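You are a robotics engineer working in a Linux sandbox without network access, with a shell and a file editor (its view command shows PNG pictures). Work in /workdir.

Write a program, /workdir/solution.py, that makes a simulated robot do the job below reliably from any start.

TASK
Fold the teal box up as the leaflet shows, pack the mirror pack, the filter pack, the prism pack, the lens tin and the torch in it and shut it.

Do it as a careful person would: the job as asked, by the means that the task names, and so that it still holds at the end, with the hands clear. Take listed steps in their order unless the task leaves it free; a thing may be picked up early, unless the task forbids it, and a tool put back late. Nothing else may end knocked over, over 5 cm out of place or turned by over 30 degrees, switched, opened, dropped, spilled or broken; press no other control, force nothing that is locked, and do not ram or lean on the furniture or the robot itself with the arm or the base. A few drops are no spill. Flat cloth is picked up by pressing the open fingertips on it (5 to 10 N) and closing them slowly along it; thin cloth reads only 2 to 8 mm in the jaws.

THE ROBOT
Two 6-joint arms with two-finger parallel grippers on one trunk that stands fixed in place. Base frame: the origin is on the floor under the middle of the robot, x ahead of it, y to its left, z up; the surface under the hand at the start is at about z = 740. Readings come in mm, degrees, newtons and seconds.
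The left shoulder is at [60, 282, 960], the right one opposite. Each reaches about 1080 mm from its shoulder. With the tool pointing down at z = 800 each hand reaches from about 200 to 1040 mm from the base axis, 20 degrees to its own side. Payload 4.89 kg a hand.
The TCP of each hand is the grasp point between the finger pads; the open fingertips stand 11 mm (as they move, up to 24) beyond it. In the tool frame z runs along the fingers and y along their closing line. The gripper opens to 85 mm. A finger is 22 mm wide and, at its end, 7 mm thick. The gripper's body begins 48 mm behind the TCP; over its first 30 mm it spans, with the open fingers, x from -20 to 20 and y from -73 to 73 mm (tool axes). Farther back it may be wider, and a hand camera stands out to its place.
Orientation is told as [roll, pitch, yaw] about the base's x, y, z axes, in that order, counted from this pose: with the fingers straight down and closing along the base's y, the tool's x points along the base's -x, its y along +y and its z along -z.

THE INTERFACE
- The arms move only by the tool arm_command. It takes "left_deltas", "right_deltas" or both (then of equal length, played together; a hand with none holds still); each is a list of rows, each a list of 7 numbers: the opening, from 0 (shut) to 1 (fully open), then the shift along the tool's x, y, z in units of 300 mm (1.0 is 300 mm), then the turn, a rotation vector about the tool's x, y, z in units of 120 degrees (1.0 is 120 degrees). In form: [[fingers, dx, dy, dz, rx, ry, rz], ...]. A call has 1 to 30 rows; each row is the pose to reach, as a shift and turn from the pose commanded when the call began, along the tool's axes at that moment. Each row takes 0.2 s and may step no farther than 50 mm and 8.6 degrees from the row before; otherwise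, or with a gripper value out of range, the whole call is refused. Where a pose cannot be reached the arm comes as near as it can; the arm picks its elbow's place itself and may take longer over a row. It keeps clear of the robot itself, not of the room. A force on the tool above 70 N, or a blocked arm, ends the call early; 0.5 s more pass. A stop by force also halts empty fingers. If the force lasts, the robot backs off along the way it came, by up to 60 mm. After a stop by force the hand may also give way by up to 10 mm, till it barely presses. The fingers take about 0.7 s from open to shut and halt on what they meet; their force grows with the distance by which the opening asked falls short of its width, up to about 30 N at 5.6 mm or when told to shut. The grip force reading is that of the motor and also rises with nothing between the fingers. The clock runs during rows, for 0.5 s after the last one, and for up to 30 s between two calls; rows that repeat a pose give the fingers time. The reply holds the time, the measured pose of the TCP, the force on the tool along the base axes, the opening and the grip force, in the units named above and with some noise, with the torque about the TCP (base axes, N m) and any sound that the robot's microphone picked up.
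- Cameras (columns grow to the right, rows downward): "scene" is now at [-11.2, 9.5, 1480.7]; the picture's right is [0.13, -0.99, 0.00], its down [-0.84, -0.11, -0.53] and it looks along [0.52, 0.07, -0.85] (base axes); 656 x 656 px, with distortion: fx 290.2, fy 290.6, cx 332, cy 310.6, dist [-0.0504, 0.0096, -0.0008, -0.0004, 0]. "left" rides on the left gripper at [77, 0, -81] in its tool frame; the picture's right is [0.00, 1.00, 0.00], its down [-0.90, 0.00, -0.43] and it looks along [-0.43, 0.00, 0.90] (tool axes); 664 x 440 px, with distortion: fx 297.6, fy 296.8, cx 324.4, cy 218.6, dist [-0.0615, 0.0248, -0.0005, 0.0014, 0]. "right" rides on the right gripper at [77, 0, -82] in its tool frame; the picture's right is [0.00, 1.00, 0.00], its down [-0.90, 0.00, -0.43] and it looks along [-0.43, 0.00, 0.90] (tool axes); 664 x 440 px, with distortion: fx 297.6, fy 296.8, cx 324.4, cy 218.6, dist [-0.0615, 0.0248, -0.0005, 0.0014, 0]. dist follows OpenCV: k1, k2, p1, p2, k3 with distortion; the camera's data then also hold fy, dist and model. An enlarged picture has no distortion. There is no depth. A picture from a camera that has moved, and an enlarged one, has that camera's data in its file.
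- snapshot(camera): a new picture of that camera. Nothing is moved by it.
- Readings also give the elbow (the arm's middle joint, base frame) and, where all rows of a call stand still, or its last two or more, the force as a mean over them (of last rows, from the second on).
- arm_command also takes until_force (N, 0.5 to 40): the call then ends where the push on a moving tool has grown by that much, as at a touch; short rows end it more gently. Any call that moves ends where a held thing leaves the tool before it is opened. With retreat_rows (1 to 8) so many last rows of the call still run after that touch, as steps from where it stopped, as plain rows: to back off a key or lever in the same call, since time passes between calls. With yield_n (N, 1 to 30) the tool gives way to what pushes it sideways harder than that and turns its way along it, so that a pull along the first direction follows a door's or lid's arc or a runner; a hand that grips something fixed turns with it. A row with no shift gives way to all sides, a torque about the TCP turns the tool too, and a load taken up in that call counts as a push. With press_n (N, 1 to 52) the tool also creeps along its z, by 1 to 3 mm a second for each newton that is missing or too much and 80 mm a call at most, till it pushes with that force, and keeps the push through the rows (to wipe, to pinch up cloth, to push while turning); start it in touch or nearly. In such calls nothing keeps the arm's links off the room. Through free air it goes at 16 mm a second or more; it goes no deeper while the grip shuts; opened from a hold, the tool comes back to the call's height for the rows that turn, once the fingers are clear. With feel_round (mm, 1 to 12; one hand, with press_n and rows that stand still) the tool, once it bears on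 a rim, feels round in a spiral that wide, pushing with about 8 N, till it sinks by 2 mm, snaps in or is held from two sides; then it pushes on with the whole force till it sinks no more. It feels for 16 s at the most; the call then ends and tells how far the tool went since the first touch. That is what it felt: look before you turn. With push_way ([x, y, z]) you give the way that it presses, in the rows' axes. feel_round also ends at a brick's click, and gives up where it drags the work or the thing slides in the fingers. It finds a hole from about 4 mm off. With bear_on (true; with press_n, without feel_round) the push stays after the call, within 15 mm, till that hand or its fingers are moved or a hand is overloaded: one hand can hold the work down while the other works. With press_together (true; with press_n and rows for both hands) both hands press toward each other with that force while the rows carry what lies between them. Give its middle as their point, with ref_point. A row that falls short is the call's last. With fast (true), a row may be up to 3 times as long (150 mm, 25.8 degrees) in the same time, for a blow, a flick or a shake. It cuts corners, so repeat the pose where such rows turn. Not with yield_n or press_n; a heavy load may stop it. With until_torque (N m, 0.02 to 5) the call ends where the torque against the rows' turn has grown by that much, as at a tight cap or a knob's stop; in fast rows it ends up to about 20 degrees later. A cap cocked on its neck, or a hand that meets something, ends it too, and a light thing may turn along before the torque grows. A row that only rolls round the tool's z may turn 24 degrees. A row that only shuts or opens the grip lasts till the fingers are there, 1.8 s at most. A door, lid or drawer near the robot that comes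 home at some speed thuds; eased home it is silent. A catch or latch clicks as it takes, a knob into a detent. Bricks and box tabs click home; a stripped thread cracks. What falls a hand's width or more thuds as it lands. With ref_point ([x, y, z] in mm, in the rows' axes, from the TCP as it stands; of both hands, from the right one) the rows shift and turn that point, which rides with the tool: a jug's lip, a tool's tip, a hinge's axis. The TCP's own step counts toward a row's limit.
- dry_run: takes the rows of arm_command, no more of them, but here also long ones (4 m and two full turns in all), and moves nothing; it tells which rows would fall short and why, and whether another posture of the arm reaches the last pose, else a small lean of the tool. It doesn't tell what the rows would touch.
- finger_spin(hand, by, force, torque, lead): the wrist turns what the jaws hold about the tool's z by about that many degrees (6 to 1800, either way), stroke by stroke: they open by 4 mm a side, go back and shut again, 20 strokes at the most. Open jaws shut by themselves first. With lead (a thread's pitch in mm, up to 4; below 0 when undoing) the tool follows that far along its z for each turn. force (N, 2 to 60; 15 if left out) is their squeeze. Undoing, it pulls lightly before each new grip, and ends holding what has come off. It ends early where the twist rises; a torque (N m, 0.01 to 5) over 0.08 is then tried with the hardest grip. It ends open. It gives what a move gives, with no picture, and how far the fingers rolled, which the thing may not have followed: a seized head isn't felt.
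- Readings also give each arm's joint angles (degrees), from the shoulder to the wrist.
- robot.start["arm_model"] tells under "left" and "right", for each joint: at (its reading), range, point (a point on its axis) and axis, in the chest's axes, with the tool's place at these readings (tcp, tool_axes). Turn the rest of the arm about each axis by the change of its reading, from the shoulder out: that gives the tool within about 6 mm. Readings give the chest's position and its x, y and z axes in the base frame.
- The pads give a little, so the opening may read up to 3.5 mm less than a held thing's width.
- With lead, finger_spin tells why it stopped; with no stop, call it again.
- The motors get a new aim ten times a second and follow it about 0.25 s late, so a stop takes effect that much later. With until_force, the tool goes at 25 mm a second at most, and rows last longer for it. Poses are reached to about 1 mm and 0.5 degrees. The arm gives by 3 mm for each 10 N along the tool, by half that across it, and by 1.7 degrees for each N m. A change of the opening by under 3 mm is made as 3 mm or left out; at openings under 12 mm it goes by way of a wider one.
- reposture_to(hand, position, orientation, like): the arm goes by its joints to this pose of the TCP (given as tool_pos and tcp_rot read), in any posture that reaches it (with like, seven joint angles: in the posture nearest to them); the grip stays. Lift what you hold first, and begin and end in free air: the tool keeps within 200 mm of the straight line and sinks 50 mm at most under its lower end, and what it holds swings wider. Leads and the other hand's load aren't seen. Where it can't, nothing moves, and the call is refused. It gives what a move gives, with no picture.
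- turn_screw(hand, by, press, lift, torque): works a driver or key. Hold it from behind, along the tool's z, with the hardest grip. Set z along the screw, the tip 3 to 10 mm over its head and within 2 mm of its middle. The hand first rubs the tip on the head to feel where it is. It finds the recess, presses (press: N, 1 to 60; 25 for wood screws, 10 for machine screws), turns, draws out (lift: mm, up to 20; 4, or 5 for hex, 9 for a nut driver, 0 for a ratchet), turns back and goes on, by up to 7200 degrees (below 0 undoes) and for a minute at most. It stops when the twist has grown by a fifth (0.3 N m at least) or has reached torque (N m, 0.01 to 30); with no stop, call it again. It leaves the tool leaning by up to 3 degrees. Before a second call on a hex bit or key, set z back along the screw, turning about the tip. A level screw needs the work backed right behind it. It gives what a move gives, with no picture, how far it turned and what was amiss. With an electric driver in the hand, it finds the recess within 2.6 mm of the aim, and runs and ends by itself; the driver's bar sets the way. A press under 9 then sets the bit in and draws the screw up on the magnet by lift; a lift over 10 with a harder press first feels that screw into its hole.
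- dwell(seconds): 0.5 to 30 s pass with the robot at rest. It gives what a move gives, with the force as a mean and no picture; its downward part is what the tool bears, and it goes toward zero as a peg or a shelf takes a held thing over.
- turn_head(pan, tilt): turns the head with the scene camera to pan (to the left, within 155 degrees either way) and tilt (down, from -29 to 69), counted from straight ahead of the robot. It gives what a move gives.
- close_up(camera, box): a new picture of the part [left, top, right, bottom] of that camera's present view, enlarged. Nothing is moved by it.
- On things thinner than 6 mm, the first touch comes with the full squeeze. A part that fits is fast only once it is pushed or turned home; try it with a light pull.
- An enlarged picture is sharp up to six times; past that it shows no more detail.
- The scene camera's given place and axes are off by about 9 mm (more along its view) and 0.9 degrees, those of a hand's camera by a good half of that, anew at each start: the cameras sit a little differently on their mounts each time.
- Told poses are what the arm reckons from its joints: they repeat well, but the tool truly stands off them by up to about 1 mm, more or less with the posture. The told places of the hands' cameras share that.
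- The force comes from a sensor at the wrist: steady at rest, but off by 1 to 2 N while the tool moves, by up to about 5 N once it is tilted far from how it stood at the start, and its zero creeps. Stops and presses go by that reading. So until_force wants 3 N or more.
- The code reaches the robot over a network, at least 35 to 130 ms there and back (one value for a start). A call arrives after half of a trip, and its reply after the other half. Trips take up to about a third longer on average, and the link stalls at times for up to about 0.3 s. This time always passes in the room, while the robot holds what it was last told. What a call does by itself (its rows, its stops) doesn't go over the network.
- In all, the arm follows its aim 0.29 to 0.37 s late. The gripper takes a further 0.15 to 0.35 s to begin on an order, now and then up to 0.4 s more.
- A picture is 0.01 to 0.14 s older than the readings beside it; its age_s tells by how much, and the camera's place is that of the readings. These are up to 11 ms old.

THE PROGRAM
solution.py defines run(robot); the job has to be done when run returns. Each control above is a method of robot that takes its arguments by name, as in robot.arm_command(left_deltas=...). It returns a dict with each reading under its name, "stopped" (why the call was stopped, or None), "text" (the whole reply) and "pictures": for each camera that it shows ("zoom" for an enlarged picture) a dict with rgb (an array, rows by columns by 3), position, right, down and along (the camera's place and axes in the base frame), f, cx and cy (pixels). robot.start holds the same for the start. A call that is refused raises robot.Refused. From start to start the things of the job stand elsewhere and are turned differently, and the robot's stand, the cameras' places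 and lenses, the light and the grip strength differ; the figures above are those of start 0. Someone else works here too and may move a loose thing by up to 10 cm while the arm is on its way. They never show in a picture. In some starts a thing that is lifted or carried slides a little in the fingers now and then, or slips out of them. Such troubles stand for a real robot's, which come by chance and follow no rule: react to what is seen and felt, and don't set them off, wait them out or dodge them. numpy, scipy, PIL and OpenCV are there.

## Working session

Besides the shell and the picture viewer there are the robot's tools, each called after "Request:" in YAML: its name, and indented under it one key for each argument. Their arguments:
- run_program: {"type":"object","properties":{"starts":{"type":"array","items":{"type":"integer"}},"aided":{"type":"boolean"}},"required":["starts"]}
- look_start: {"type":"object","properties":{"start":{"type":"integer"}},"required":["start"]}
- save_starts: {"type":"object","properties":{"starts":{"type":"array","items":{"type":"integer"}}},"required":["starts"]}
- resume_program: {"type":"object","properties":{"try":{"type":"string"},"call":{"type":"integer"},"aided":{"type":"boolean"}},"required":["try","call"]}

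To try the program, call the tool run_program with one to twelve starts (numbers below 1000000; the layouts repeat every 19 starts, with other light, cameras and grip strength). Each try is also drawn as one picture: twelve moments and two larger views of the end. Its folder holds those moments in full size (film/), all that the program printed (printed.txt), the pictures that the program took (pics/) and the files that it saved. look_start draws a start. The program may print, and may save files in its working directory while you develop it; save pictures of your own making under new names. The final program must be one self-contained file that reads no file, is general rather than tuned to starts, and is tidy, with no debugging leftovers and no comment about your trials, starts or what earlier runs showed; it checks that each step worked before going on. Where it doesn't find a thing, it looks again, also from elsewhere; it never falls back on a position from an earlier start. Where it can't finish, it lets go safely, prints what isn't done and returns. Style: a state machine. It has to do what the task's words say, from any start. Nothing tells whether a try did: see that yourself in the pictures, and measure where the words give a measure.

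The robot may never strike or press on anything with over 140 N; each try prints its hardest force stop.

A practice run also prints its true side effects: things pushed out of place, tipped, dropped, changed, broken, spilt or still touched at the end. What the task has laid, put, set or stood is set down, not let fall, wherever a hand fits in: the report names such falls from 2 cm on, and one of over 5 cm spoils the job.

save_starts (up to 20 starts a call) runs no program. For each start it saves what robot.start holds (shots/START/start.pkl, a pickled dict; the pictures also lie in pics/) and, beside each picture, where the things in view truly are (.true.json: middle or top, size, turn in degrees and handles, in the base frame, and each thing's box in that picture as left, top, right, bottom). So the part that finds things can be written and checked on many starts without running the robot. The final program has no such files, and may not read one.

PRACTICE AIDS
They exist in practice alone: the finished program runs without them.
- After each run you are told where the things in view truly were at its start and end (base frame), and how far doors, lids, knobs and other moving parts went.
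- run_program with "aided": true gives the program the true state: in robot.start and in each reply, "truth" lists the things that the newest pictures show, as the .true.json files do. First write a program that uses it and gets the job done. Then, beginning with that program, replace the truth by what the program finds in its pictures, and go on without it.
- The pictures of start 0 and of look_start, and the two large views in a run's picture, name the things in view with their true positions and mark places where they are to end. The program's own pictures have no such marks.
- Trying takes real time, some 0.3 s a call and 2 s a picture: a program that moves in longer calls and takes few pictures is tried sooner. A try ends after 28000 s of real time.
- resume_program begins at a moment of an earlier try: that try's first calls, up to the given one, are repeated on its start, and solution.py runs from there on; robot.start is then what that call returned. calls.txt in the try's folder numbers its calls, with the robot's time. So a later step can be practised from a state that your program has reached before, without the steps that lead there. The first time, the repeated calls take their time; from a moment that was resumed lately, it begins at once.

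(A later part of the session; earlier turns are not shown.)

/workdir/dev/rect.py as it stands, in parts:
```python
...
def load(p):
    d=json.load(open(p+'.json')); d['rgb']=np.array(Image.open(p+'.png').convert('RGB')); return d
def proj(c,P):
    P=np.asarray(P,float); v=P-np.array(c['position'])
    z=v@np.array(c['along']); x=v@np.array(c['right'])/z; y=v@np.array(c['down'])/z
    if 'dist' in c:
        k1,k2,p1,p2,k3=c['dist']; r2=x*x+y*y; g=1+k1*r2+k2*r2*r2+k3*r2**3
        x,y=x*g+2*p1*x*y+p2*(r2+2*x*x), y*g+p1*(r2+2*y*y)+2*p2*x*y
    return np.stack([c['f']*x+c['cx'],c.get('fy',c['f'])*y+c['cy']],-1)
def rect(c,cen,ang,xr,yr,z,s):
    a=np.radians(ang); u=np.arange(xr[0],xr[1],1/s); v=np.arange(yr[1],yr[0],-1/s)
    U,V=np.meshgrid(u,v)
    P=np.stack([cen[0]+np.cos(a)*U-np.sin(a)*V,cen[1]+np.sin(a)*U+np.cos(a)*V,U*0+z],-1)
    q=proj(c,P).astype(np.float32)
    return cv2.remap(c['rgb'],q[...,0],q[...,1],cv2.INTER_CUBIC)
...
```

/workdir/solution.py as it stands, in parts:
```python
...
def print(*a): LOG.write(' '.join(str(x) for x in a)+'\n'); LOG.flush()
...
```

View /tmp/m.png

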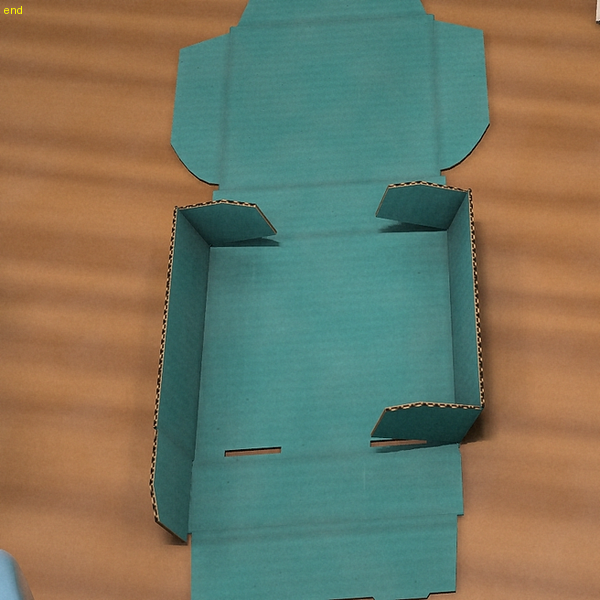

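```bash
cd /workdir; ls; cat dev/lib0.py; cat dev/e6.py
```

```text
dev
pics
runs
shots
solution.py
start0
import numpy as np, time
from scipy.spatial.transform import Rotation as Rot
from PIL import Image
LOG=open('log.txt','w')
def print(*a): LOG.write(' '.join(str(x) for x in a)+'\n'); LOG.flush()
np.set_printoptions(precision=1,suppress=True,linewidth=200)
R0=np.diag([-1.,1.,-1.])
def rz(d): return Rot.from_euler('z',d,degrees=True).as_matrix()
def ry(d): return Rot.from_euler('y',d,degrees=True).as_matrix()
def rx(d): return Rot.from_euler('x',d,degrees=True).as_matrix()
def from_rpy(r): return Rot.from_euler('xyz',r,degrees=True).as_matrix()@R0
def to_rpy(R): return Rot.from_matrix(R@R0.T).as_euler('xyz',degrees=True)
def V(*a): return np.array(a,float)
def proj(c,P):
    P=np.asarray(P,float); v=P-np.array(c['position'])
    z=v@np.array(c['along']); x=v@np.array(c['right'])/z; y=v@np.array(c['down'])/z
    if 'dist' in c:
        k1,k2,p1,p2,k3=c['dist']; r2=x*x+y*y; g=1+k1*r2+k2*r2*r2+k3*r2**3
        x,y=x*g+2*p1*x*y+p2*(r2+2*x*x), y*g+p1*(r2+2*y*y)+2*p2*x*y
    return np.stack([c['f']*x+c['cx'],c.get('fy',c['f'])*y+c['cy']],-1)
TIP=24.
class Bot:
    """poses are those of the shut fingertips' end (TCP + 24 along z)"""
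    def __init__(s,robot):
        s.r=robot; s.last=robot.start; s.p={}; s.R={}; s.g={}; s.truth={}; s.n=0
        s.scene=None
        for h in ('left','right'):
            s.sync(h); s.g[h]=min(1,s.last[h+'_opening']/85) if s.last[h+'_opening']>1 else 0
        s.note(robot.start)
    def note(s,r):
        if 'left_tool_pos' in r: s.last=r
        for t in r.get('truth') or []: s.truth[t['name']]=t
        return r
    def meas(s,h):
        R=from_rpy(s.last[h+'_tcp_rot']); return V(*s.last[h+'_tool_pos'])+R[:,2]*TIP,R
    def sync(s,h): s.p[h],s.R[h]=s.meas(h)
    def force(s,h): return V(*s.last[h+'_wrist_force'])
    def go(s,step=40,turn=8,hold=0,**kw):
        ways={h:kw.pop(h) for h in ('left','right') if h in kw}
        ways={h:(w if isinstance(w,list) else [w]) for h,w in ways.items()}
        n=max(len(w) for w in ways.values())
        cur={h:(s.p[h],s.R[h],s.g[h]) for h in ways}; rows={h:[] for h in ways}
        for i in range(n):
            nxt={}; k=1
            for h,w in ways.items():
                t=list(w[min(i,len(w)-1)])+[None,None]
                p,R,g=[cur[h][j] if t[j] is None else t[j] for j in range(3)]
                nxt[h]=(np.asarray(p,float),R,g)
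                a=np.degrees(Rot.from_matrix(cur[h][1].T@R).magnitude())
                d=np.linalg.norm(p-cur[h][0])
                k=max(k,int(np.ceil(d/step-1e-6)),int(np.ceil(a/turn-1e-6)))
            for h in ways:
                rv=Rot.from_matrix(cur[h][1].T@nxt[h][1]).as_rotvec()
                for j in range(1,k+1):
                    f=j/k
                    rows[h].append((cur[h][0]+(nxt[h][0]-cur[h][0])*f,cur[h][1]@Rot.from_rotvec(rv*f).as_matrix(),nxt[h][2]))
            cur=nxt
        for h in ways: rows[h]+=[rows[h][-1]]*hold
        N=len(next(iter(rows.values()))); i=0
        while i<N:
            j=min(N,i+(20 if turn else 30)); args=dict(kw)
            for h in ways:
                p0=s.p[h]-s.R[h][:,2]*TIP; R=s.R[h]
                args[h+'_deltas']=[[float(g),*map(float,R.T@(p-Q[:,2]*TIP-p0)/300),*map(float,np.degrees(Rot.from_matrix(R.T@Q).as_rotvec())/120)] for p,Q,g in rows[h][i:j]]
            r=s.note(s.r.arm_command(**args)); s.n+=1
            for h in ways: s.p[h],s.R[h],s.g[h]=rows[h][j-1]
            if r['stopped']:
                print('  STOP',r['stopped'][:110])
                for h in ways: s.sync(h)
                return r
            for h in ways:
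                e=np.linalg.norm(s.meas(h)[0]-s.p[h])
                if e>6+0.6*np.linalg.norm(s.force(h)): print('  SHORT',h,round(e,1),extra(r))
            i=j
        x=extra(r)
        if x: print('  TEXT',x)
        return r
    def frame(s,c=None,a=None):
        if c is None:
            t=s.truth['teal box']; c=V(*t['centre'][:2],740); a=t['yaw']+90
            L=s.truth.get('teal box lid')
            if L and abs(L['now'])<3 and abs(s.truth['teal box back wall']['now'])<3:
                d=V(*L['centre'])-V(*t['centre']); a=np.degrees(np.arctan2(d[1],d[0]))
        s.c=c; s.a=a; s.B=rz(a)
    def P(s,u,v,w): return s.c+s.B@V(u,v,w)
    def O(s,yaw=0,lean=0,toward=0):
        """tool turned by yaw in the box frame, its body leaning by lean toward the box-frame heading toward"""
        return s.B@rz(toward)@ry(lean)@rz(-toward)@rz(yaw)@R0
    def ang(s,*names):
        d={t['name'][9:]:t['now'] for t in s.last.get('truth',[]) if 'now' in t}
        return ' '.join(f'{n}={d.get(n)}' for n in names)
    def show(s,tag='',*names):
        o=f'{tag} t={s.last["t"]:.1f} '+s.ang(*names)
        for h in ('left','right'):
            o+=f' | {h[0]} '+fm(s.B.T@(s.meas(h)[0]-s.c))+' F '+fm(s.B.T@s.force(h))+(f' g{s.last[h+"_opening"]}' if s.g[h] or s.last[h+"_opening"] else '')
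        print(o)
    def angles(s,r):
        b=[t for t in r.get('truth',[]) if t['name']=='teal box']
        return ', '.join(f"{t['name'][9:]} {t['now']:.0f}" for t in sorted(r.get('truth',[]),key=lambda t:t['name']) if 'now' in t)+(f" | box {b[0]['centre']} {b[0]['yaw']} tilt {b[0]['tilt']}" if b else '')
    def look(s,tag,at=(0,0,20),half=160):
        if s.scene is None:
            s.scene=s.r.start['pictures']['scene'] if 'scene' in s.r.start.get('pictures',{}) else s.r.snapshot(camera='scene')['pictures']['scene']
        P=s.P(*at); q=proj(s.scene,P); d=half*s.scene['f']/((P-s.scene['position'])@s.scene['along'])
        r=s.note(s.r.close_up(camera='scene',box=[int(q[0]-d),int(q[1]-d),int(q[0]+d),int(q[1]+d)]))
        Image.fromarray(r['pictures']['zoom']['rgb']).save(f'v_{tag}.png')
        print('LOOK',tag,s.angles(r))
    def snap(s,cam,tag):
        r=s.note(s.r.snapshot(camera=cam)); Image.fromarray(r['pictures'][cam]['rgb']).save(f'v_{tag}.png')
        print('SNAP',tag,s.angles(r)); return r['pictures'][cam]
KEYS=('t:','left_','right_','chest','head pan','left joints allow','right joints allow')
def extra(r): return ' / '.join(l for l in r['text'].split('\n') if l.strip() and not l.startswith(KEYS))
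def fm(v): return ','.join(f'{x:.1f}' for x in v)
def cs(a): return np.cos(np.radians(a)),np.sin(np.radians(a))
def now(b,n): return b.truth['teal box '+n]['now']
OTHER={'left':'right','right':'left'}
def servo(b,h,f0,want,axes=(1,1,1),n=4,c=0.33,tol=2.0,lim=14):
    """shift the command until the force on the tool (less f0) is want (base axes)"""
    for k in range(n):
        e=(b.force(h)-f0-want)*np.array(axes)
        if np.linalg.norm(e)<tol: break
        d=e*c; d*=min(1,lim/np.linalg.norm(d))
        b.go(step=3,hold=1,**{h:(b.p[h]+d,)})
def hold(b,h,u,v,R,N=40,top=2.8):
    low=11*abs(R[2,0])+6.5*abs(R[2,1])
    b.go(hold=2,**{h:(b.P(u,v,top+low+12),R,0)}); f0=b.force(h)
    b.go(step=4,hold=1,**{h:(b.P(u,v,top+low-N*0.25),)})
    servo(b,h,f0,V(0,0,N),axes=(0.6,0.6,1),tol=3); b.show('hold')
def up(b,h,d=60):
    for k in range(2):
        z=b.meas(h)[0][2]+d if k==0 else z
        r=b.go(step=15,**{h:(V(b.p[h][0],b.p[h][1],z),)})
        if not r['stopped']: break
def short(o): return 57*(0.995-np.sqrt(1-(o/114-0.101)**2))
def lift(b,h,hinge,out,L,cam,N,name,rise=6.):
    """hinge: (u,v) on the crease; out: unit (u,v) toward the free edge; returns pose maker"""
    H=b.P(hinge[0],hinge[1],0); o=b.B@V(out[0],out[1],0); Z=V(0,0,1); e=np.cross(Z,o)
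    x=o*cam; R=np.column_stack([x,np.cross(-Z,x),-Z]); W=92.
    def pose(ar,az,br=None,bz=None):
        if br is None: br,bz=ar,az
        y=e*W+o*(ar-br)+Z*(az-bz); y/=np.linalg.norm(y)
        xx=np.cross(y,Z); xx/=np.linalg.norm(xx); xx*=np.sign(xx@x); y*=np.sign(y@R[:,1])
        Q=np.column_stack([xx,y,np.cross(xx,y)])
        return (H+o*((ar+br)/2+11)+Z*((az+bz)/2)+Q[:,2]*short(85),Q,1)
    b.go(**{h:pose(L+7,15)})
    b.go(step=4,hold=1,**{h:pose(L+5,-0.4,L+12,0.8)}); f0=b.force(h)
    p=N*0.4
    b.go(step=2,hold=1,**{h:pose(L-p,-0.4,L+4,0.8)}); b.show('push',name)
    b.go(step=1,hold=1,**{h:pose(L-p,rise,L+4,0.5)}); b.show('A up',name)
    b.go(step=1,turn=1.5,hold=1,**{h:[pose(L-p,rise,L-p,0.5),pose(L+4,rise,L-p,0.5)]}); b.show('B in',name)
    b.go(step=1,turn=1.5,hold=1,**{h:[pose(L+4,0.5,L-p,0.5),pose(L-p,0.5)]}); b.show('both',name)
    return pose,p
def unit(v): return v/np.linalg.norm(v)
def frame_of(b,x,z):
    z=unit(b.B@z); x=b.B@x; x=unit(x-z*(x@z)); return np.column_stack([x,np.cross(z,x),z])
def side(b,h,sg,top=134,wait=10):
    S=h+' side'
    pose,p=lift(b,h,(0,86.5*sg),(0,sg),48.3,1,12,S)
    def at(a,r=40):
        c,s=cs(a); return pose(r*c+1.4*s,1.4+r*s-1.4*c)
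    b.go(step=4,**{h:[pose((48.3-p)*cs(a)[0],(48.3-p)*cs(a)[1]-5.5) for a in range(10,51,5)]+[pose(12,30)]})
    b.go(step=6,hold=1,**{h:[at(x) for x in list(range(90,top,8))+[top]]}); b.show('over',S,h+' front ear')
    if wait: b.note(b.r.dwell(seconds=wait))
    b.go(step=12,hold=1,**{h:[at(x) for x in range(top,89,-10)]+[pose(15,38),pose(30,42)]}); print('   free',b.ang(S,h+' front ear',h+' back ear'))
    b.go(**{h:pose(30,90)})
def ear(b,h,sg,end,th,psi,wait=0,r=44,s0=18):
    name=h+(' back' if end>0 else ' front')+' ear'
    c,s=cs(th); A=V(0,sg*c,s); n=V(0,-sg*s,c); e=V(end,0,0); O=V(end*88,sg*86.5,1.4)+A*s0
    R=frame_of(b,-n,-A)
    def at(a,r=r): c,s=cs(a); return (b.P(*(O+r*(e*c+n*s))),R,0)
    b.go(**{h:(at(-28)[0]+V(0,0,60),R,0)},hold=1); b.go(**{h:at(-28)})
    b.go(step=8,hold=1,**{h:[at(a) for a in list(range(-20,psi-18,10))+[psi-18]]}); b.show('ear',name,h+' side')
    if wait: b.note(b.r.dwell(seconds=wait))
    b.go(step=15,hold=1,**{h:[at(a) for a in range(psi-18,50,-15)]+[(at(55)[0]+V(0,0,60),)]}); print('   free',b.ang(name,h+' side'))
def run(robot):
    b=Bot(robot); b.frame()
    RR=b.O(90,20,-90); RL=b.O(-90,20,90)
    b.go(left=(b.P(0,160,100),b.O(-90),1),right=(b.P(0,-30,100),RR,0))
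    hold(b,'right',0,-30,RR,30); side(b,'left',1,134,30); up(b,'right',100)
    b.frame()
    b.go(right=(b.P(0,-160,100),b.O(90),1),left=(b.P(0,30,100),RL,0))
    hold(b,'left',0,30,RL,30); side(b,'right',-1,138,10)
    ear(b,'right',-1,-1,now(b,'right side'),165); ear(b,'right',-1,1,now(b,'right side'),175)
    up(b,'left',100); b.frame()
    b.go(left=(b.P(0,160,100),b.O(-90),0),right=(b.P(0,-30,100),RR,0))
    hold(b,'right',0,-30,RR,15)
    ear(b,'left',1,1,now(b,'left side'),165,10); ear(b,'left',1,-1,now(b,'left side'),175,5)
    up(b,'right',100)
    b.go(left=(b.P(0,260,140),b.O(-90),0),right=(b.P(0,-230,140),RR,0))
    b.look('end',half=200)
```

View /workdir/start0/pics/000_scene.png

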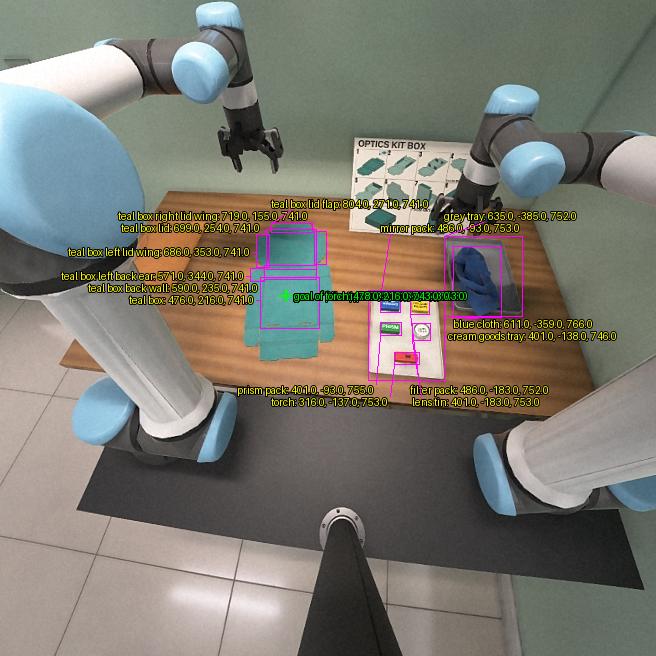

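```bash
cd /workdir; ls runs; ls runs/013*; ls runs/013*/pics | head; cat runs/013*/log.txt; cat runs/013*/calls.txt | head -70; ls pics | head -20; ls dev; grep -rl leaflet runs/*/log.txt; ls runs/001* runs/002*
```

```text
002_start1
003_start0
004_start0
005_start0
006_start0
007_start0
008_start0
009_start0
010_start0
011_start0
012_start0
013_start0
calls.txt
film
film.png
log.txt
pics
printed.txt
solution.py
v_end.png
000_left.json
000_left.png
000_right.json
000_right.png
000_scene.json
000_scene.png
081_zoom.json
081_zoom.png
hold t=10.5  | l -0.8,159.3,100.1 F 0.3,0.0,0.1 g85.2 | r -0.3,-29.9,6.0 F -1.8,-0.5,29.0
push t=15.5 left side=0.0 | l 0.1,149.4,-12.5 F -1.5,12.0,0.4 g85.2 | r -0.3,-29.9,6.0 F -1.6,-1.3,29.2
A up t=17.2 left side=6.3 | l -1.2,148.5,-10.4 F -2.8,12.3,-1.3 g85.2 | r -0.1,-30.3,6.0 F -1.6,-2.2,29.3
B in t=20.1 left side=6.3 | l 0.2,148.4,-10.4 F 2.1,9.2,-1.1 g85.2 | r 0.0,-30.6,5.9 F -1.5,-3.1,29.4
both t=22.6 left side=6.4 | l 0.0,144.5,-12.8 F 0.5,13.6,-1.1 g85.2 | r 0.1,-30.8,5.9 F -1.6,-3.2,29.3
over t=28.9 left side=131.8 left front ear=-0.0 | l -0.2,71.2,18.6 F 1.6,4.4,1.7 g85.2 | r 0.2,-31.1,5.9 F -1.8,-4.3,29.1
   free left side=78.6 left front ear=0.0 left back ear=0.0
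hold t=74.1  | l 0.8,29.9,6.0 F -2.3,-1.5,28.8 | r -0.8,-160.3,100.4 F 0.3,-0.1,-0.4 g84.8
push t=79.0 right side=0.0 | l 0.9,30.1,6.0 F -1.9,-0.4,28.6 | r -0.7,-149.4,-12.5 F -0.0,-10.6,0.4 g84.8
A up t=80.8 right side=5.8 | l 0.9,30.3,6.0 F -2.0,-0.2,28.5 | r 0.6,-148.6,-10.4 F 1.1,-7.4,-2.1 g84.8
B in t=83.7 right side=5.8 | l 1.1,30.5,6.0 F -1.4,0.7,28.4 | r -0.8,-148.5,-10.3 F -2.6,-8.4,-1.6 g85.2
both t=86.2 right side=5.7 | l 1.2,30.5,6.0 F -1.5,1.1,28.6 | r -0.4,-144.6,-13.1 F 0.9,-8.4,-1.6 g85.2
over t=92.5 right side=134.2 right front ear=-0.2 | l 1.4,30.8,5.9 F -1.3,2.0,28.1 | r -0.5,-70.8,17.0 F -0.2,-4.4,2.5 g84.8
   free right side=79.6 right front ear=-0.5 right back ear=-0.5
ear t=114.3 right front ear=163.7 right side=74.5 | l 1.5,30.7,6.0 F -0.8,1.8,28.2 | r -51.2,-66.1,23.7 F -0.2,0.3,0.0
   free right front ear=85.5 right side=73.8
ear t=125.6 right back ear=172.0 right side=67.9 | l 1.4,30.6,6.0 F -0.8,1.6,28.2 | r 47.4,-74.8,24.2 F 0.4,1.2,1.3
   free right back ear=90.9 right side=67.7
hold t=138.8  | l 0.6,159.8,99.6 F -0.0,-0.7,-0.1 | r 0.2,-30.2,6.0 F -1.0,-1.1,14.2
ear t=146.3 left back ear=161.6 left side=74.1 | l 51.9,66.1,23.6 F 0.4,-0.5,-0.1 | r 0.2,-30.2,6.0 F -0.7,-1.3,14.0
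   free left back ear=96.5 left side=74.1
  SHORT left 31.1 left hand out of reach, approached as far as the arm can: row 2 (row 2: the arm would meet the robot's body; short by 31.0 mm and 0.0 degrees)
  TEXT left hand out of reach, approached as far as the arm can: row 2 (row 2: the arm would meet the robot's body; short by 31.0 mm and 0.0 degrees)
  SHORT left 31.0 
ear t=169.1 left front ear=-0.0 left side=74.1 | l -48.3,75.0,54.4 F 0.2,0.1,-0.7 | r 0.3,-30.1,6.0 F -0.6,1.1,16.1
  SHORT left 31.3 
   free left front ear=-0.0 left side=74.1
  SHORT left 31.2 
LOOK end back wall -0, front wall 0, left back ear 96, left front ear -0, left side 74, right back ear 91, right front ear 85, right side 68 | box [476.0, 215.0, 742.0] -80.0 tilt 0
1 3.3 s arm_command
2 5.0 s arm_command
3 7.0 s arm_command
4 8.3 s arm_command
5 9.4 s arm_command
6 10.5 s arm_command
7 11.8 s arm_command
8 13.6 s arm_command
9 15.5 s arm_command
10 17.2 s arm_command
11 20.1 s arm_command
12 22.6 s arm_command
13 26.2 s arm_command
14 28.9 s arm_command
15 59.5 s dwell
16 62.2 s arm_command
17 64.2 s arm_command
18 66.5 s arm_command
19 68.0 s arm_command
20 69.9 s arm_command
21 71.8 s arm_command
22 73.0 s arm_command
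23 74.1 s arm_command
24 75.4 s arm_command
25 77.1 s arm_command
26 79.0 s arm_command
27 80.8 s arm_command
28 83.7 s arm_command
29 86.2 s arm_command
30 89.7 s arm_command
31 92.5 s arm_command
32 103.1 s dwell
33 105.8 s arm_command
34 106.9 s arm_command
35 108.6 s arm_command
36 109.8 s arm_command
37 114.3 s arm_command
38 117.4 s arm_command
39 119.7 s arm_command
40 120.8 s arm_command
41 125.6 s arm_command
42 129.1 s arm_command
43 131.4 s arm_command
44 132.9 s arm_command
45 134.6 s arm_command
46 136.4 s arm_command
47 137.7 s arm_command
48 138.8 s arm_command
49 140.7 s arm_command
50 141.8 s arm_command
51 146.3 s arm_command
52 156.9 s dwell
53 160.1 s arm_command
54 162.4 s arm_command
55 164.4 s arm_command
56 169.1 s arm_command
57 174.7 s dwell
58 178.2 s arm_command
59 180.5 s arm_command
60 182.7 s arm_command
61 182.8 s close_up
e1.py
e2.py
e3.py
e4.py
e5.py
e6.py
lib0.py
mont.py
rect.py
runs/002_start1:
calls.txt
film
film.png
pics
printed.txt
solution.pyls: cannot access 'runs/001*': No such file or directory
```

```bash
cd /workdir; ls runs/002_start1/pics; cat dev/mont.py dev/rect.py; cat runs/013*/printed.txt | tail -30
```

```text
000_left.json
000_left.png
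000_right.json
000_right.png
000_scene.json
000_scene.png
001_zoom.json
001_zoom.png
002_zoom.json
002_zoom.png
003_zoom.json
003_zoom.png
004_zoom.json
004_zoom.png
import sys,glob,os
from PIL import Image, ImageDraw
run=sorted(glob.glob('/workdir/runs/*'))[-1] if sys.argv[1]=='last' else glob.glob(f'/workdir/runs/{sys.argv[1]}*')[0]
size=int(sys.argv[2]); cols=int(sys.argv[3])
fs=[f'{run}/v_{t}.png' for t in sys.argv[4:]] or sorted(glob.glob(run+'/v_*.png'),key=os.path.getmtime)
fs=[f for f in fs if os.path.exists(f)]
W=Image.new('RGB',(size*min(cols,len(fs)),size*((len(fs)+cols-1)//cols)))
for i,f in enumerate(fs):
    im=Image.open(f); k=size/max(im.size); im=im.resize((int(im.size[0]*k),int(im.size[1]*k)),Image.LANCZOS)
    ImageDraw.Draw(im).text((4,4),os.path.basename(f)[2:-4],fill=(255,255,0))
    W.paste(im,((i%cols)*size,(i//cols)*size))
W.save('/tmp/m.png'); print(run,len(fs))
import json, numpy as np, cv2
from PIL import Image
def load(p):
    d=json.load(open(p+'.json')); d['rgb']=np.array(Image.open(p+'.png').convert('RGB')); return d
def proj(c,P):
    P=np.asarray(P,float); v=P-np.array(c['position'])
    z=v@np.array(c['along']); x=v@np.array(c['right'])/z; y=v@np.array(c['down'])/z
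    if 'dist' in c:
        k1,k2,p1,p2,k3=c['dist']; r2=x*x+y*y; g=1+k1*r2+k2*r2*r2+k3*r2**3
        x,y=x*g+2*p1*x*y+p2*(r2+2*x*x), y*g+p1*(r2+2*y*y)+2*p2*x*y
    return np.stack([c['f']*x+c['cx'],c.get('fy',c['f'])*y+c['cy']],-1)
def rect(c,cen,ang,xr,yr,z,s):
    a=np.radians(ang); u=np.arange(xr[0],xr[1],1/s); v=np.arange(yr[1],yr[0],-1/s)
    U,V=np.meshgrid(u,v)
    P=np.stack([cen[0]+np.cos(a)*U-np.sin(a)*V,cen[1]+np.sin(a)*U+np.cos(a)*V,U*0+z],-1)
    q=proj(c,P).astype(np.float32)
    return cv2.remap(c['rgb'],q[...,0],q[...,1],cv2.INTER_CUBIC)
if __name__=='__main__':
    c=load('runs/002_start1/pics/004_zoom')
    im=rect(c,(392,234),16,(-230,380),(-160,160),743,3)
    for x in range(-200,380,50): cv2.line(im,((x+230)*3,0),((x+230)*3,12),(255,255,255)); cv2.putText(im,str(x),((x+230)*3,26),0,0.5,(255,255,255))
    for y in range(-150,160,50): cv2.line(im,(0,(160-y)*3),(12,(160-y)*3),(255,255,255)); cv2.putText(im,str(y),(14,(160-y)*3),0,0.5,(255,255,255))
    Image.fromarray(im).save('/tmp/r.png')
```

View /workdir/runs/013_start0/v_end.png

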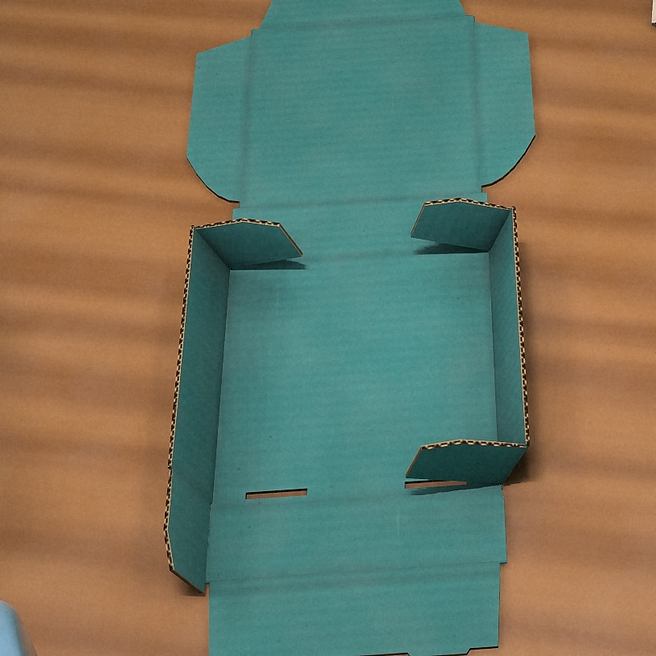

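View /workdir/runs/002_start1/pics/001_zoom.png

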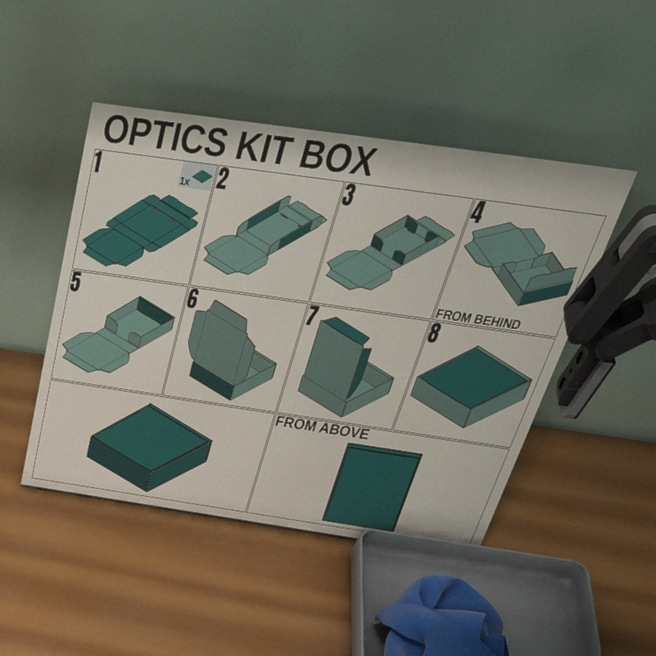

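```bash
cd /workdir; cat runs/002_start1/solution.py; python3 -c "
import pickle,json
d=pickle.load(open('shots/0/start.pkl','rb'))
print(d.keys()); print(json.dumps(d['arm_model'])[:3000])
"; ls shots/0 shots/0/pics; python3 - <<'E'
import json,glob
for f in sorted(glob.glob('/workdir/shots/0/pics/*scene.true.json')):
    print(open(f).read()[:5000])
E
```

```text
import numpy as np
from PIL import Image
def run(robot):
    def save(r,n):
        for c,p in r['pictures'].items():
            Image.fromarray(p['rgb']).save(f'{n}_{c}.png')
    r=robot.close_up(camera='scene',box=[380,45,600,215]); print(r['text'])
    r=robot.close_up(camera='scene',box=[395,60,495,150]); print(r['text'])
    r=robot.close_up(camera='scene',box=[485,70,585,160]); print(r['text'])
    r=robot.close_up(camera='scene',box=[180,170,390,380]); print(r['text'])
    print({k:(v if k!='rgb' else v.shape) for k,v in r['pictures']['zoom'].items()})
    print([m for m in dir(robot)])
    print(r.get('truth'))
dict_keys(['stopped', 'text', 't', 'left_tool_pos', 'left_tcp_rot', 'left_wrist_force', 'left_moment', 'left_opening', 'left_finger_force', 'left_joint angles', 'left_elbow', 'right_tool_pos', 'right_tcp_rot', 'right_wrist_force', 'right_moment', 'right_opening', 'right_finger_force', 'right_joint angles', 'right_elbow', 'chest position', 'chest axes', 'head pan, tilt', 'pictures', 'arm_model'])
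{"left": {"at": [-0.14, 14.24, 0.0, 83.84, 98.1, 89.99, -0.13], "range": [[-170.0, 170.0], [-95.0, 112.0], [0.0, 0.0], [2.0, 164.0], [-66.0, 273.0], [-170.0, 170.0], [-175.0, 175.0]], "point": [[60.0, 420.0, 0.0], [60.3, 282.0, 0.0], [60.3, 282.0, 0.0], [164.5, 413.3, 411.9], [552.6, 414.2, 356.9], [553.0, 287.2, 356.9], [653.0, 287.4, 256.9]], "axis": [[0.0, 0.0, -1.0], [-0.0025, 1.0, 0.0], [0.0, 0.0, 0.0], [-0.0025, 1.0, 0.0], [0.0025, -1.0, 0.0], [1.0, 0.0025, 0.0004], [-0.0004, 0.0002, 1.0]], "slides": [false, false, false, false, false, false, false], "tcp": [653.1, 287.4, 114.9], "tool_axes": [[-1.0, -0.0002, -0.0004], [-0.0002, 1.0, -0.0002], [0.0004, -0.0002, -1.0]]}, "right": {"at": [7.24, 7.24, 0.0, 104.52, 111.77, 90.02, 7.22], "range": [[-170.0, 170.0], [-95.0, 112.0], [0.0, 0.0], [2.0, 164.0], [-66.0, 273.0], [-170.0, 170.0], [-175.0, 175.0]], "point": [[60.0, -420.0, 0.0], [42.6, -283.1, 0.0], [42.6, -283.1, 0.0], [112.2, -406.3, 421.6], [473.4, -360.4, 276.3], [457.4, -234.4, 276.3], [556.6, -221.9, 176.4]], "axis": [[0.0, 0.0, 1.0], [-0.126, 0.992, 0.0], [0.0, 0.0, 0.0], [-0.126, 0.992, 0.0], [0.126, -0.992, 0.0], [-0.992, -0.126, -0.0003], [0.0003, -0.0003, -1.0]], "slides": [false, false, false, false, false, false, false], "tcp": [556.7, -221.9, 34.3], "tool_axes": [[-1.0, -0.0004, -0.0003], [-0.0004, 1.0, -0.0003], [0.0003, -0.0003, -1.0]]}}
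shots/0:
pics
start.pkl

shots/0/pics:
000_left.json
000_left.png
000_left.true.json
000_right.json
000_right.png
000_right.true.json
000_scene.json
000_scene.png
000_scene.true.json
{"time_s": 0.0, "things": [{"name": "teal box", "centre": [476.0, 216.0, 741.0], "size": [173.0, 183.0, 3.0], "yaw": -80.0, "tilt": 0, "foot_top_z": [740.0, 743.0], "box": [260, 277, 319, 328]}, {"name": "mirror pack", "centre": [486.0, -93.0, 753.0], "size": [55.0, 40.0, 18.0], "yaw": -90.0, "tilt": 0, "foot_top_z": [744.0, 762.0], "box": [380, 297, 400, 312]}, {"name": "teal box inside", "top": [478.0, 216.0, 743.0], "size": [146.0, 146.0], "yaw": -80.0}, {"name": "filter pack", "centre": [486.0, -183.0, 752.0], "size": [50.0, 36.0, 17.0], "yaw": -90.0, "tilt": 0, "foot_top_z": [744.0, 761.0], "box": [410, 300, 429, 314]}, {"name": "prism pack", "centre": [401.0, -93.0, 755.0], "size": [56.0, 26.0, 22.0], "yaw": -90.0, "tilt": 0, "foot_top_z": [744.0, 766.0], "box": [380, 322, 401, 335]}, {"name": "lens tin", "centre": [401.0, -183.0, 753.0], "size": [46.0, 46.0, 19.0], "yaw": -90.0, "tilt": 0, "foot_top_z": [744.0, 763.0], "box": [412, 323, 430, 340]}, {"name": "torch", "centre": [316.0, -137.0, 753.0], "size": [62.0, 26.0, 18.0], "yaw": -90.0, "tilt": 0, "foot_top_z": [744.0, 762.0], "box": [394, 352, 419, 364]}, {"name": "blue cloth", "centre": [611.0, -359.0, 766.0], "corners": [[458.0, -349.0, 767.0], [489.0, -419.0, 765.0], [710.0, -400.0, 747.0], [686.0, -301.0, 755.0]], "top_z": 801.0, "own_corners": [[733.0, -355.0, 745.0], [625.0, -395.0, 745.0], [490.0, -385.0, 764.0], [623.0, -365.0, 792.0]], "lies_open": 0.2, "box": [453, 246, 501, 317]}, {"name": "cream goods tray", "centre": [401.0, -138.0, 746.0], "size": [200.0, 270.0, 12.0], "yaw": -90.0, "tilt": 0, "foot_top_z": [740.0,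 752.0], "box": [368, 290, 444, 380]}, {"name": "grey tray", "centre": [635.0, -385.0, 752.0], "size": [300.0, 200.0, 25.0], "yaw": 180.0, "tilt": 0, "foot_top_z": [740.0, 765.0], "box": [444, 236, 522, 316]}, {"name": "teal box lid", "centre": [699.0, 254.0, 741.0], "moves": "turns", "axis": [0.17, -0.99, 0.0], "pivot": [614.0, 239.0, 741.0], "now": 0.0, "shut_open": [90.0, 0.0], "box": [266, 229, 316, 269]}, {"name": "teal box left lid wing", "centre": [686.0, 353.0, 741.0], "handles": [[694.0, 368.0, 741.0]], "moves": "turns", "axis": [0.99, 0.17, 0.0], "pivot": [686.0, 334.0, 741.0], "now": 0.0, "shut_open": [90.0, 0.0], "box": [256, 234, 269, 267]}, {"name": "teal box back wall", "centre": [590.0, 235.0, 741.0], "moves": "turns", "axis": [0.17, -0.99, 0.0], "pivot": [566.0, 231.0, 741.0], "now": -0.0, "shut_open": [90.0, 0.0], "box": [264, 265, 316, 279]}, {"name": "teal box left back ear", "centre": [571.0, 344.0, 741.0], "handles": [[593.0, 338.0, 741.0]], "moves": "turns", "axis": [0.17, -0.99, 0.0], "pivot": [545.0, 340.0, 741.0], "now": 0.0, "shut_open": [90.0, 0.0], "box": [250, 268, 264, 281]}, {"name": "teal box right lid wing", "centre": [719.0, 155.0, 741.0], "handles": [[732.0, 144.0, 741.0]], "moves": "turns", "axis": [-0.99, -0.17, 0.0], "pivot": [713.0, 173.0, 741.0], "now": 0.0, "shut_open": [90.0, 0.0], "box": [314, 231, 326, 264]}, {"name": "teal box lid flap", "centre": [804.0, 271.0, 741.0], "handles": [[816.0, 273.0, 741.0]], "moves": "turns", "axis": [0.17, -0.99, 0.0], "pivot": [784.0, 268.0, 741.0], "now": 0.0, "shut_open": [90.0, 0.0], "box": [271, 223, 312, 232]}]}
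```

```bash
cd /workdir; cat > /tmp/lay.py <<'E'
import json,sys,numpy as np,cv2
sys.path.insert(0,'/workdir/dev')
from rect import *
from PIL import Image
ims=[]
for s in range(19):
    c=load(f'shots/{s}/pics/000_scene')
    T=json.load(open(f'shots/{s}/pics/000_scene.true.json'))['things']
    im=rect(c,(0,0),-90+180,(-1000,500),(-1250,-100),740,0.24)[::-1,::-1] if 0 else None
    k=0.26
    ys=np.arange(950,-450,-1/k); xs=np.arange(1200,100,-1/k)
    Y,X=np.meshgrid(ys,xs); q=proj(c,np.stack([X,Y,X*0+740],-1)).astype(np.float32)
    im=cv2.remap(c['rgb'],q[...,0],q[...,1],cv2.INTER_LINEAR)
    px=lambda x,y:(int((950-y)*k),int((1200-x)*k))
    out=np.array([(-197,-85),(-146,-85),(-146,-135),(146,-135),(146,-89),(195,-121),(314,-121),(314,-80),(352,-70),(352,70),(314,80),(314,121),(195,121),(146,89),(146,135),(-146,135),(-146,85),(-197,85)],float)
    a=np.radians(10); P=out@np.array([[np.cos(a),np.sin(a)],[-np.sin(a),np.cos(a)]])+[540,310]
    cv2.polylines(im,[np.array([px(*p) for p in P])],True,(255,255,0),1)
    cv2.putText(im,str(s),(4,16),0,0.6,(255,255,255),2)
    ims.append(im)
    d={t['name']:t for t in T}
    print(s,d['teal box']['centre'][:2],d['teal box']['yaw']+90,[(n,t['centre'][:2],t.get('yaw')) for n,t in d.items() if 'teal' not in n and 'pack' not in n and n not in('torch','lens tin','blue cloth','grey tray')])
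ims.append(ims[0]*0)
Image.fromarray(np.vstack([np.hstack(ims[i*5:i*5+5]) for i in range(4)])).save('/tmp/m.png')
E
python3 /tmp/lay.py; for r in 005 006 007 008 009 010 011 012; do echo == $r; ls runs/$r*/log.txt 2>/dev/null && grep -c . runs/$r*/log.txt; done; cat dev/e1.py | head -60
```

```text
0 [476.0, 216.0] 10.0 [('cream goods tray', [401.0, -138.0], -90.0)]
1 [392.0, 234.0] 16.0 []
2 [455.0, 183.0] -18.0 []
3 [400.0, 193.0] 21.0 []
4 [391.0, 214.0] 21.0 []
5 [512.0, 309.0] 39.0 [('cream goods tray', [500.0, -33.0], -20.0)]
6 [494.0, 92.0] 40.0 []
7 [420.0, 222.0] 43.0 [('kit box leaflet', [885.0, -165.0], -90.0)]
8 [535.0, 177.0] 7.0 []
9 [570.0, 220.0] 7.0 []
10 [405.0, 253.0] 13.0 [('kit box leaflet', [935.0, -115.0], -90.0), ('cream goods tray', [404.0, -7.0], -89.0)]
11 [548.0, 189.0] 66.0 [('cream goods tray', [442.0, -173.0], -83.0)]
12 [447.0, 221.0] 32.0 []
13 [478.0, 216.0] -11.0 []
14 [530.0, 247.0] -32.0 []
15 [436.0, 217.0] 5.0 [('kit box leaflet', [889.0, -174.0], -90.0)]
16 [508.0, 238.0] 114.0 []
17 [526.0, 225.0] 20.0 [('kit box leaflet', [885.0, -165.0], -90.0)]
18 [517.0, 192.0] 124.0 [('kit box leaflet', [939.0, -206.0], -91.0)]
== 005
runs/005_start0/log.txt
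16
== 006
runs/006_start0/log.txt
36
== 007
runs/007_start0/log.txt
27
== 008
runs/008_start0/log.txt
11
== 009
runs/009_start0/log.txt
15
== 010
runs/010_start0/log.txt
11
== 011
runs/011_start0/log.txt
38
== 012
runs/012_start0/log.txt
40
def run(robot):
    b=Bot(robot); b.frame(); print(b.c,b.a)
    t0=time.time()
    r=b.go(left=(b.P(0,150,100),b.O(),0),right=(b.P(0,-50,100),b.O(0,20,-90),0))
    print(r['text'],list(r['pictures']),time.time()-t0); print(b.angles(r))
    b.go(left=(b.P(0,150,12),),right=(b.P(0,-50,15),)); b.show('near')
    r=b.go(left=(b.P(0,150,-6),),step=1,until_force=4); b.show('touch'); print(r['text'])
    zt=b.meas('left')[0][2]-740
    b.go(left=(b.P(0,150,zt+1.0),)); b.show('up')
    r=b.go(right=(b.P(0,-50,-6),),step=1,until_force=4); b.show('touch r')
    r=b.go(right=(b.p['right']-V(0,0,3),),step=1); b.show('press r')
    r=b.go(left=(b.P(0,135,zt+1.0),),step=0.5,until_force=4); b.show('edge')
    b.look('edge')
    q=b.B.T@(b.p['left']-b.c); rad=q[1]-86.5-7-0.3
    for a in [3,6,10,15,20,30,40]:
        b.go(left=(b.P(0,86.5+7+rad*np.cos(np.radians(a)),zt+1+rad*np.sin(np.radians(a))),),step=1,hold=2); b.show(f'a{a}')
    b.look('a40'); b.snap('left','l40')
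    print(time.time()-t0)
```

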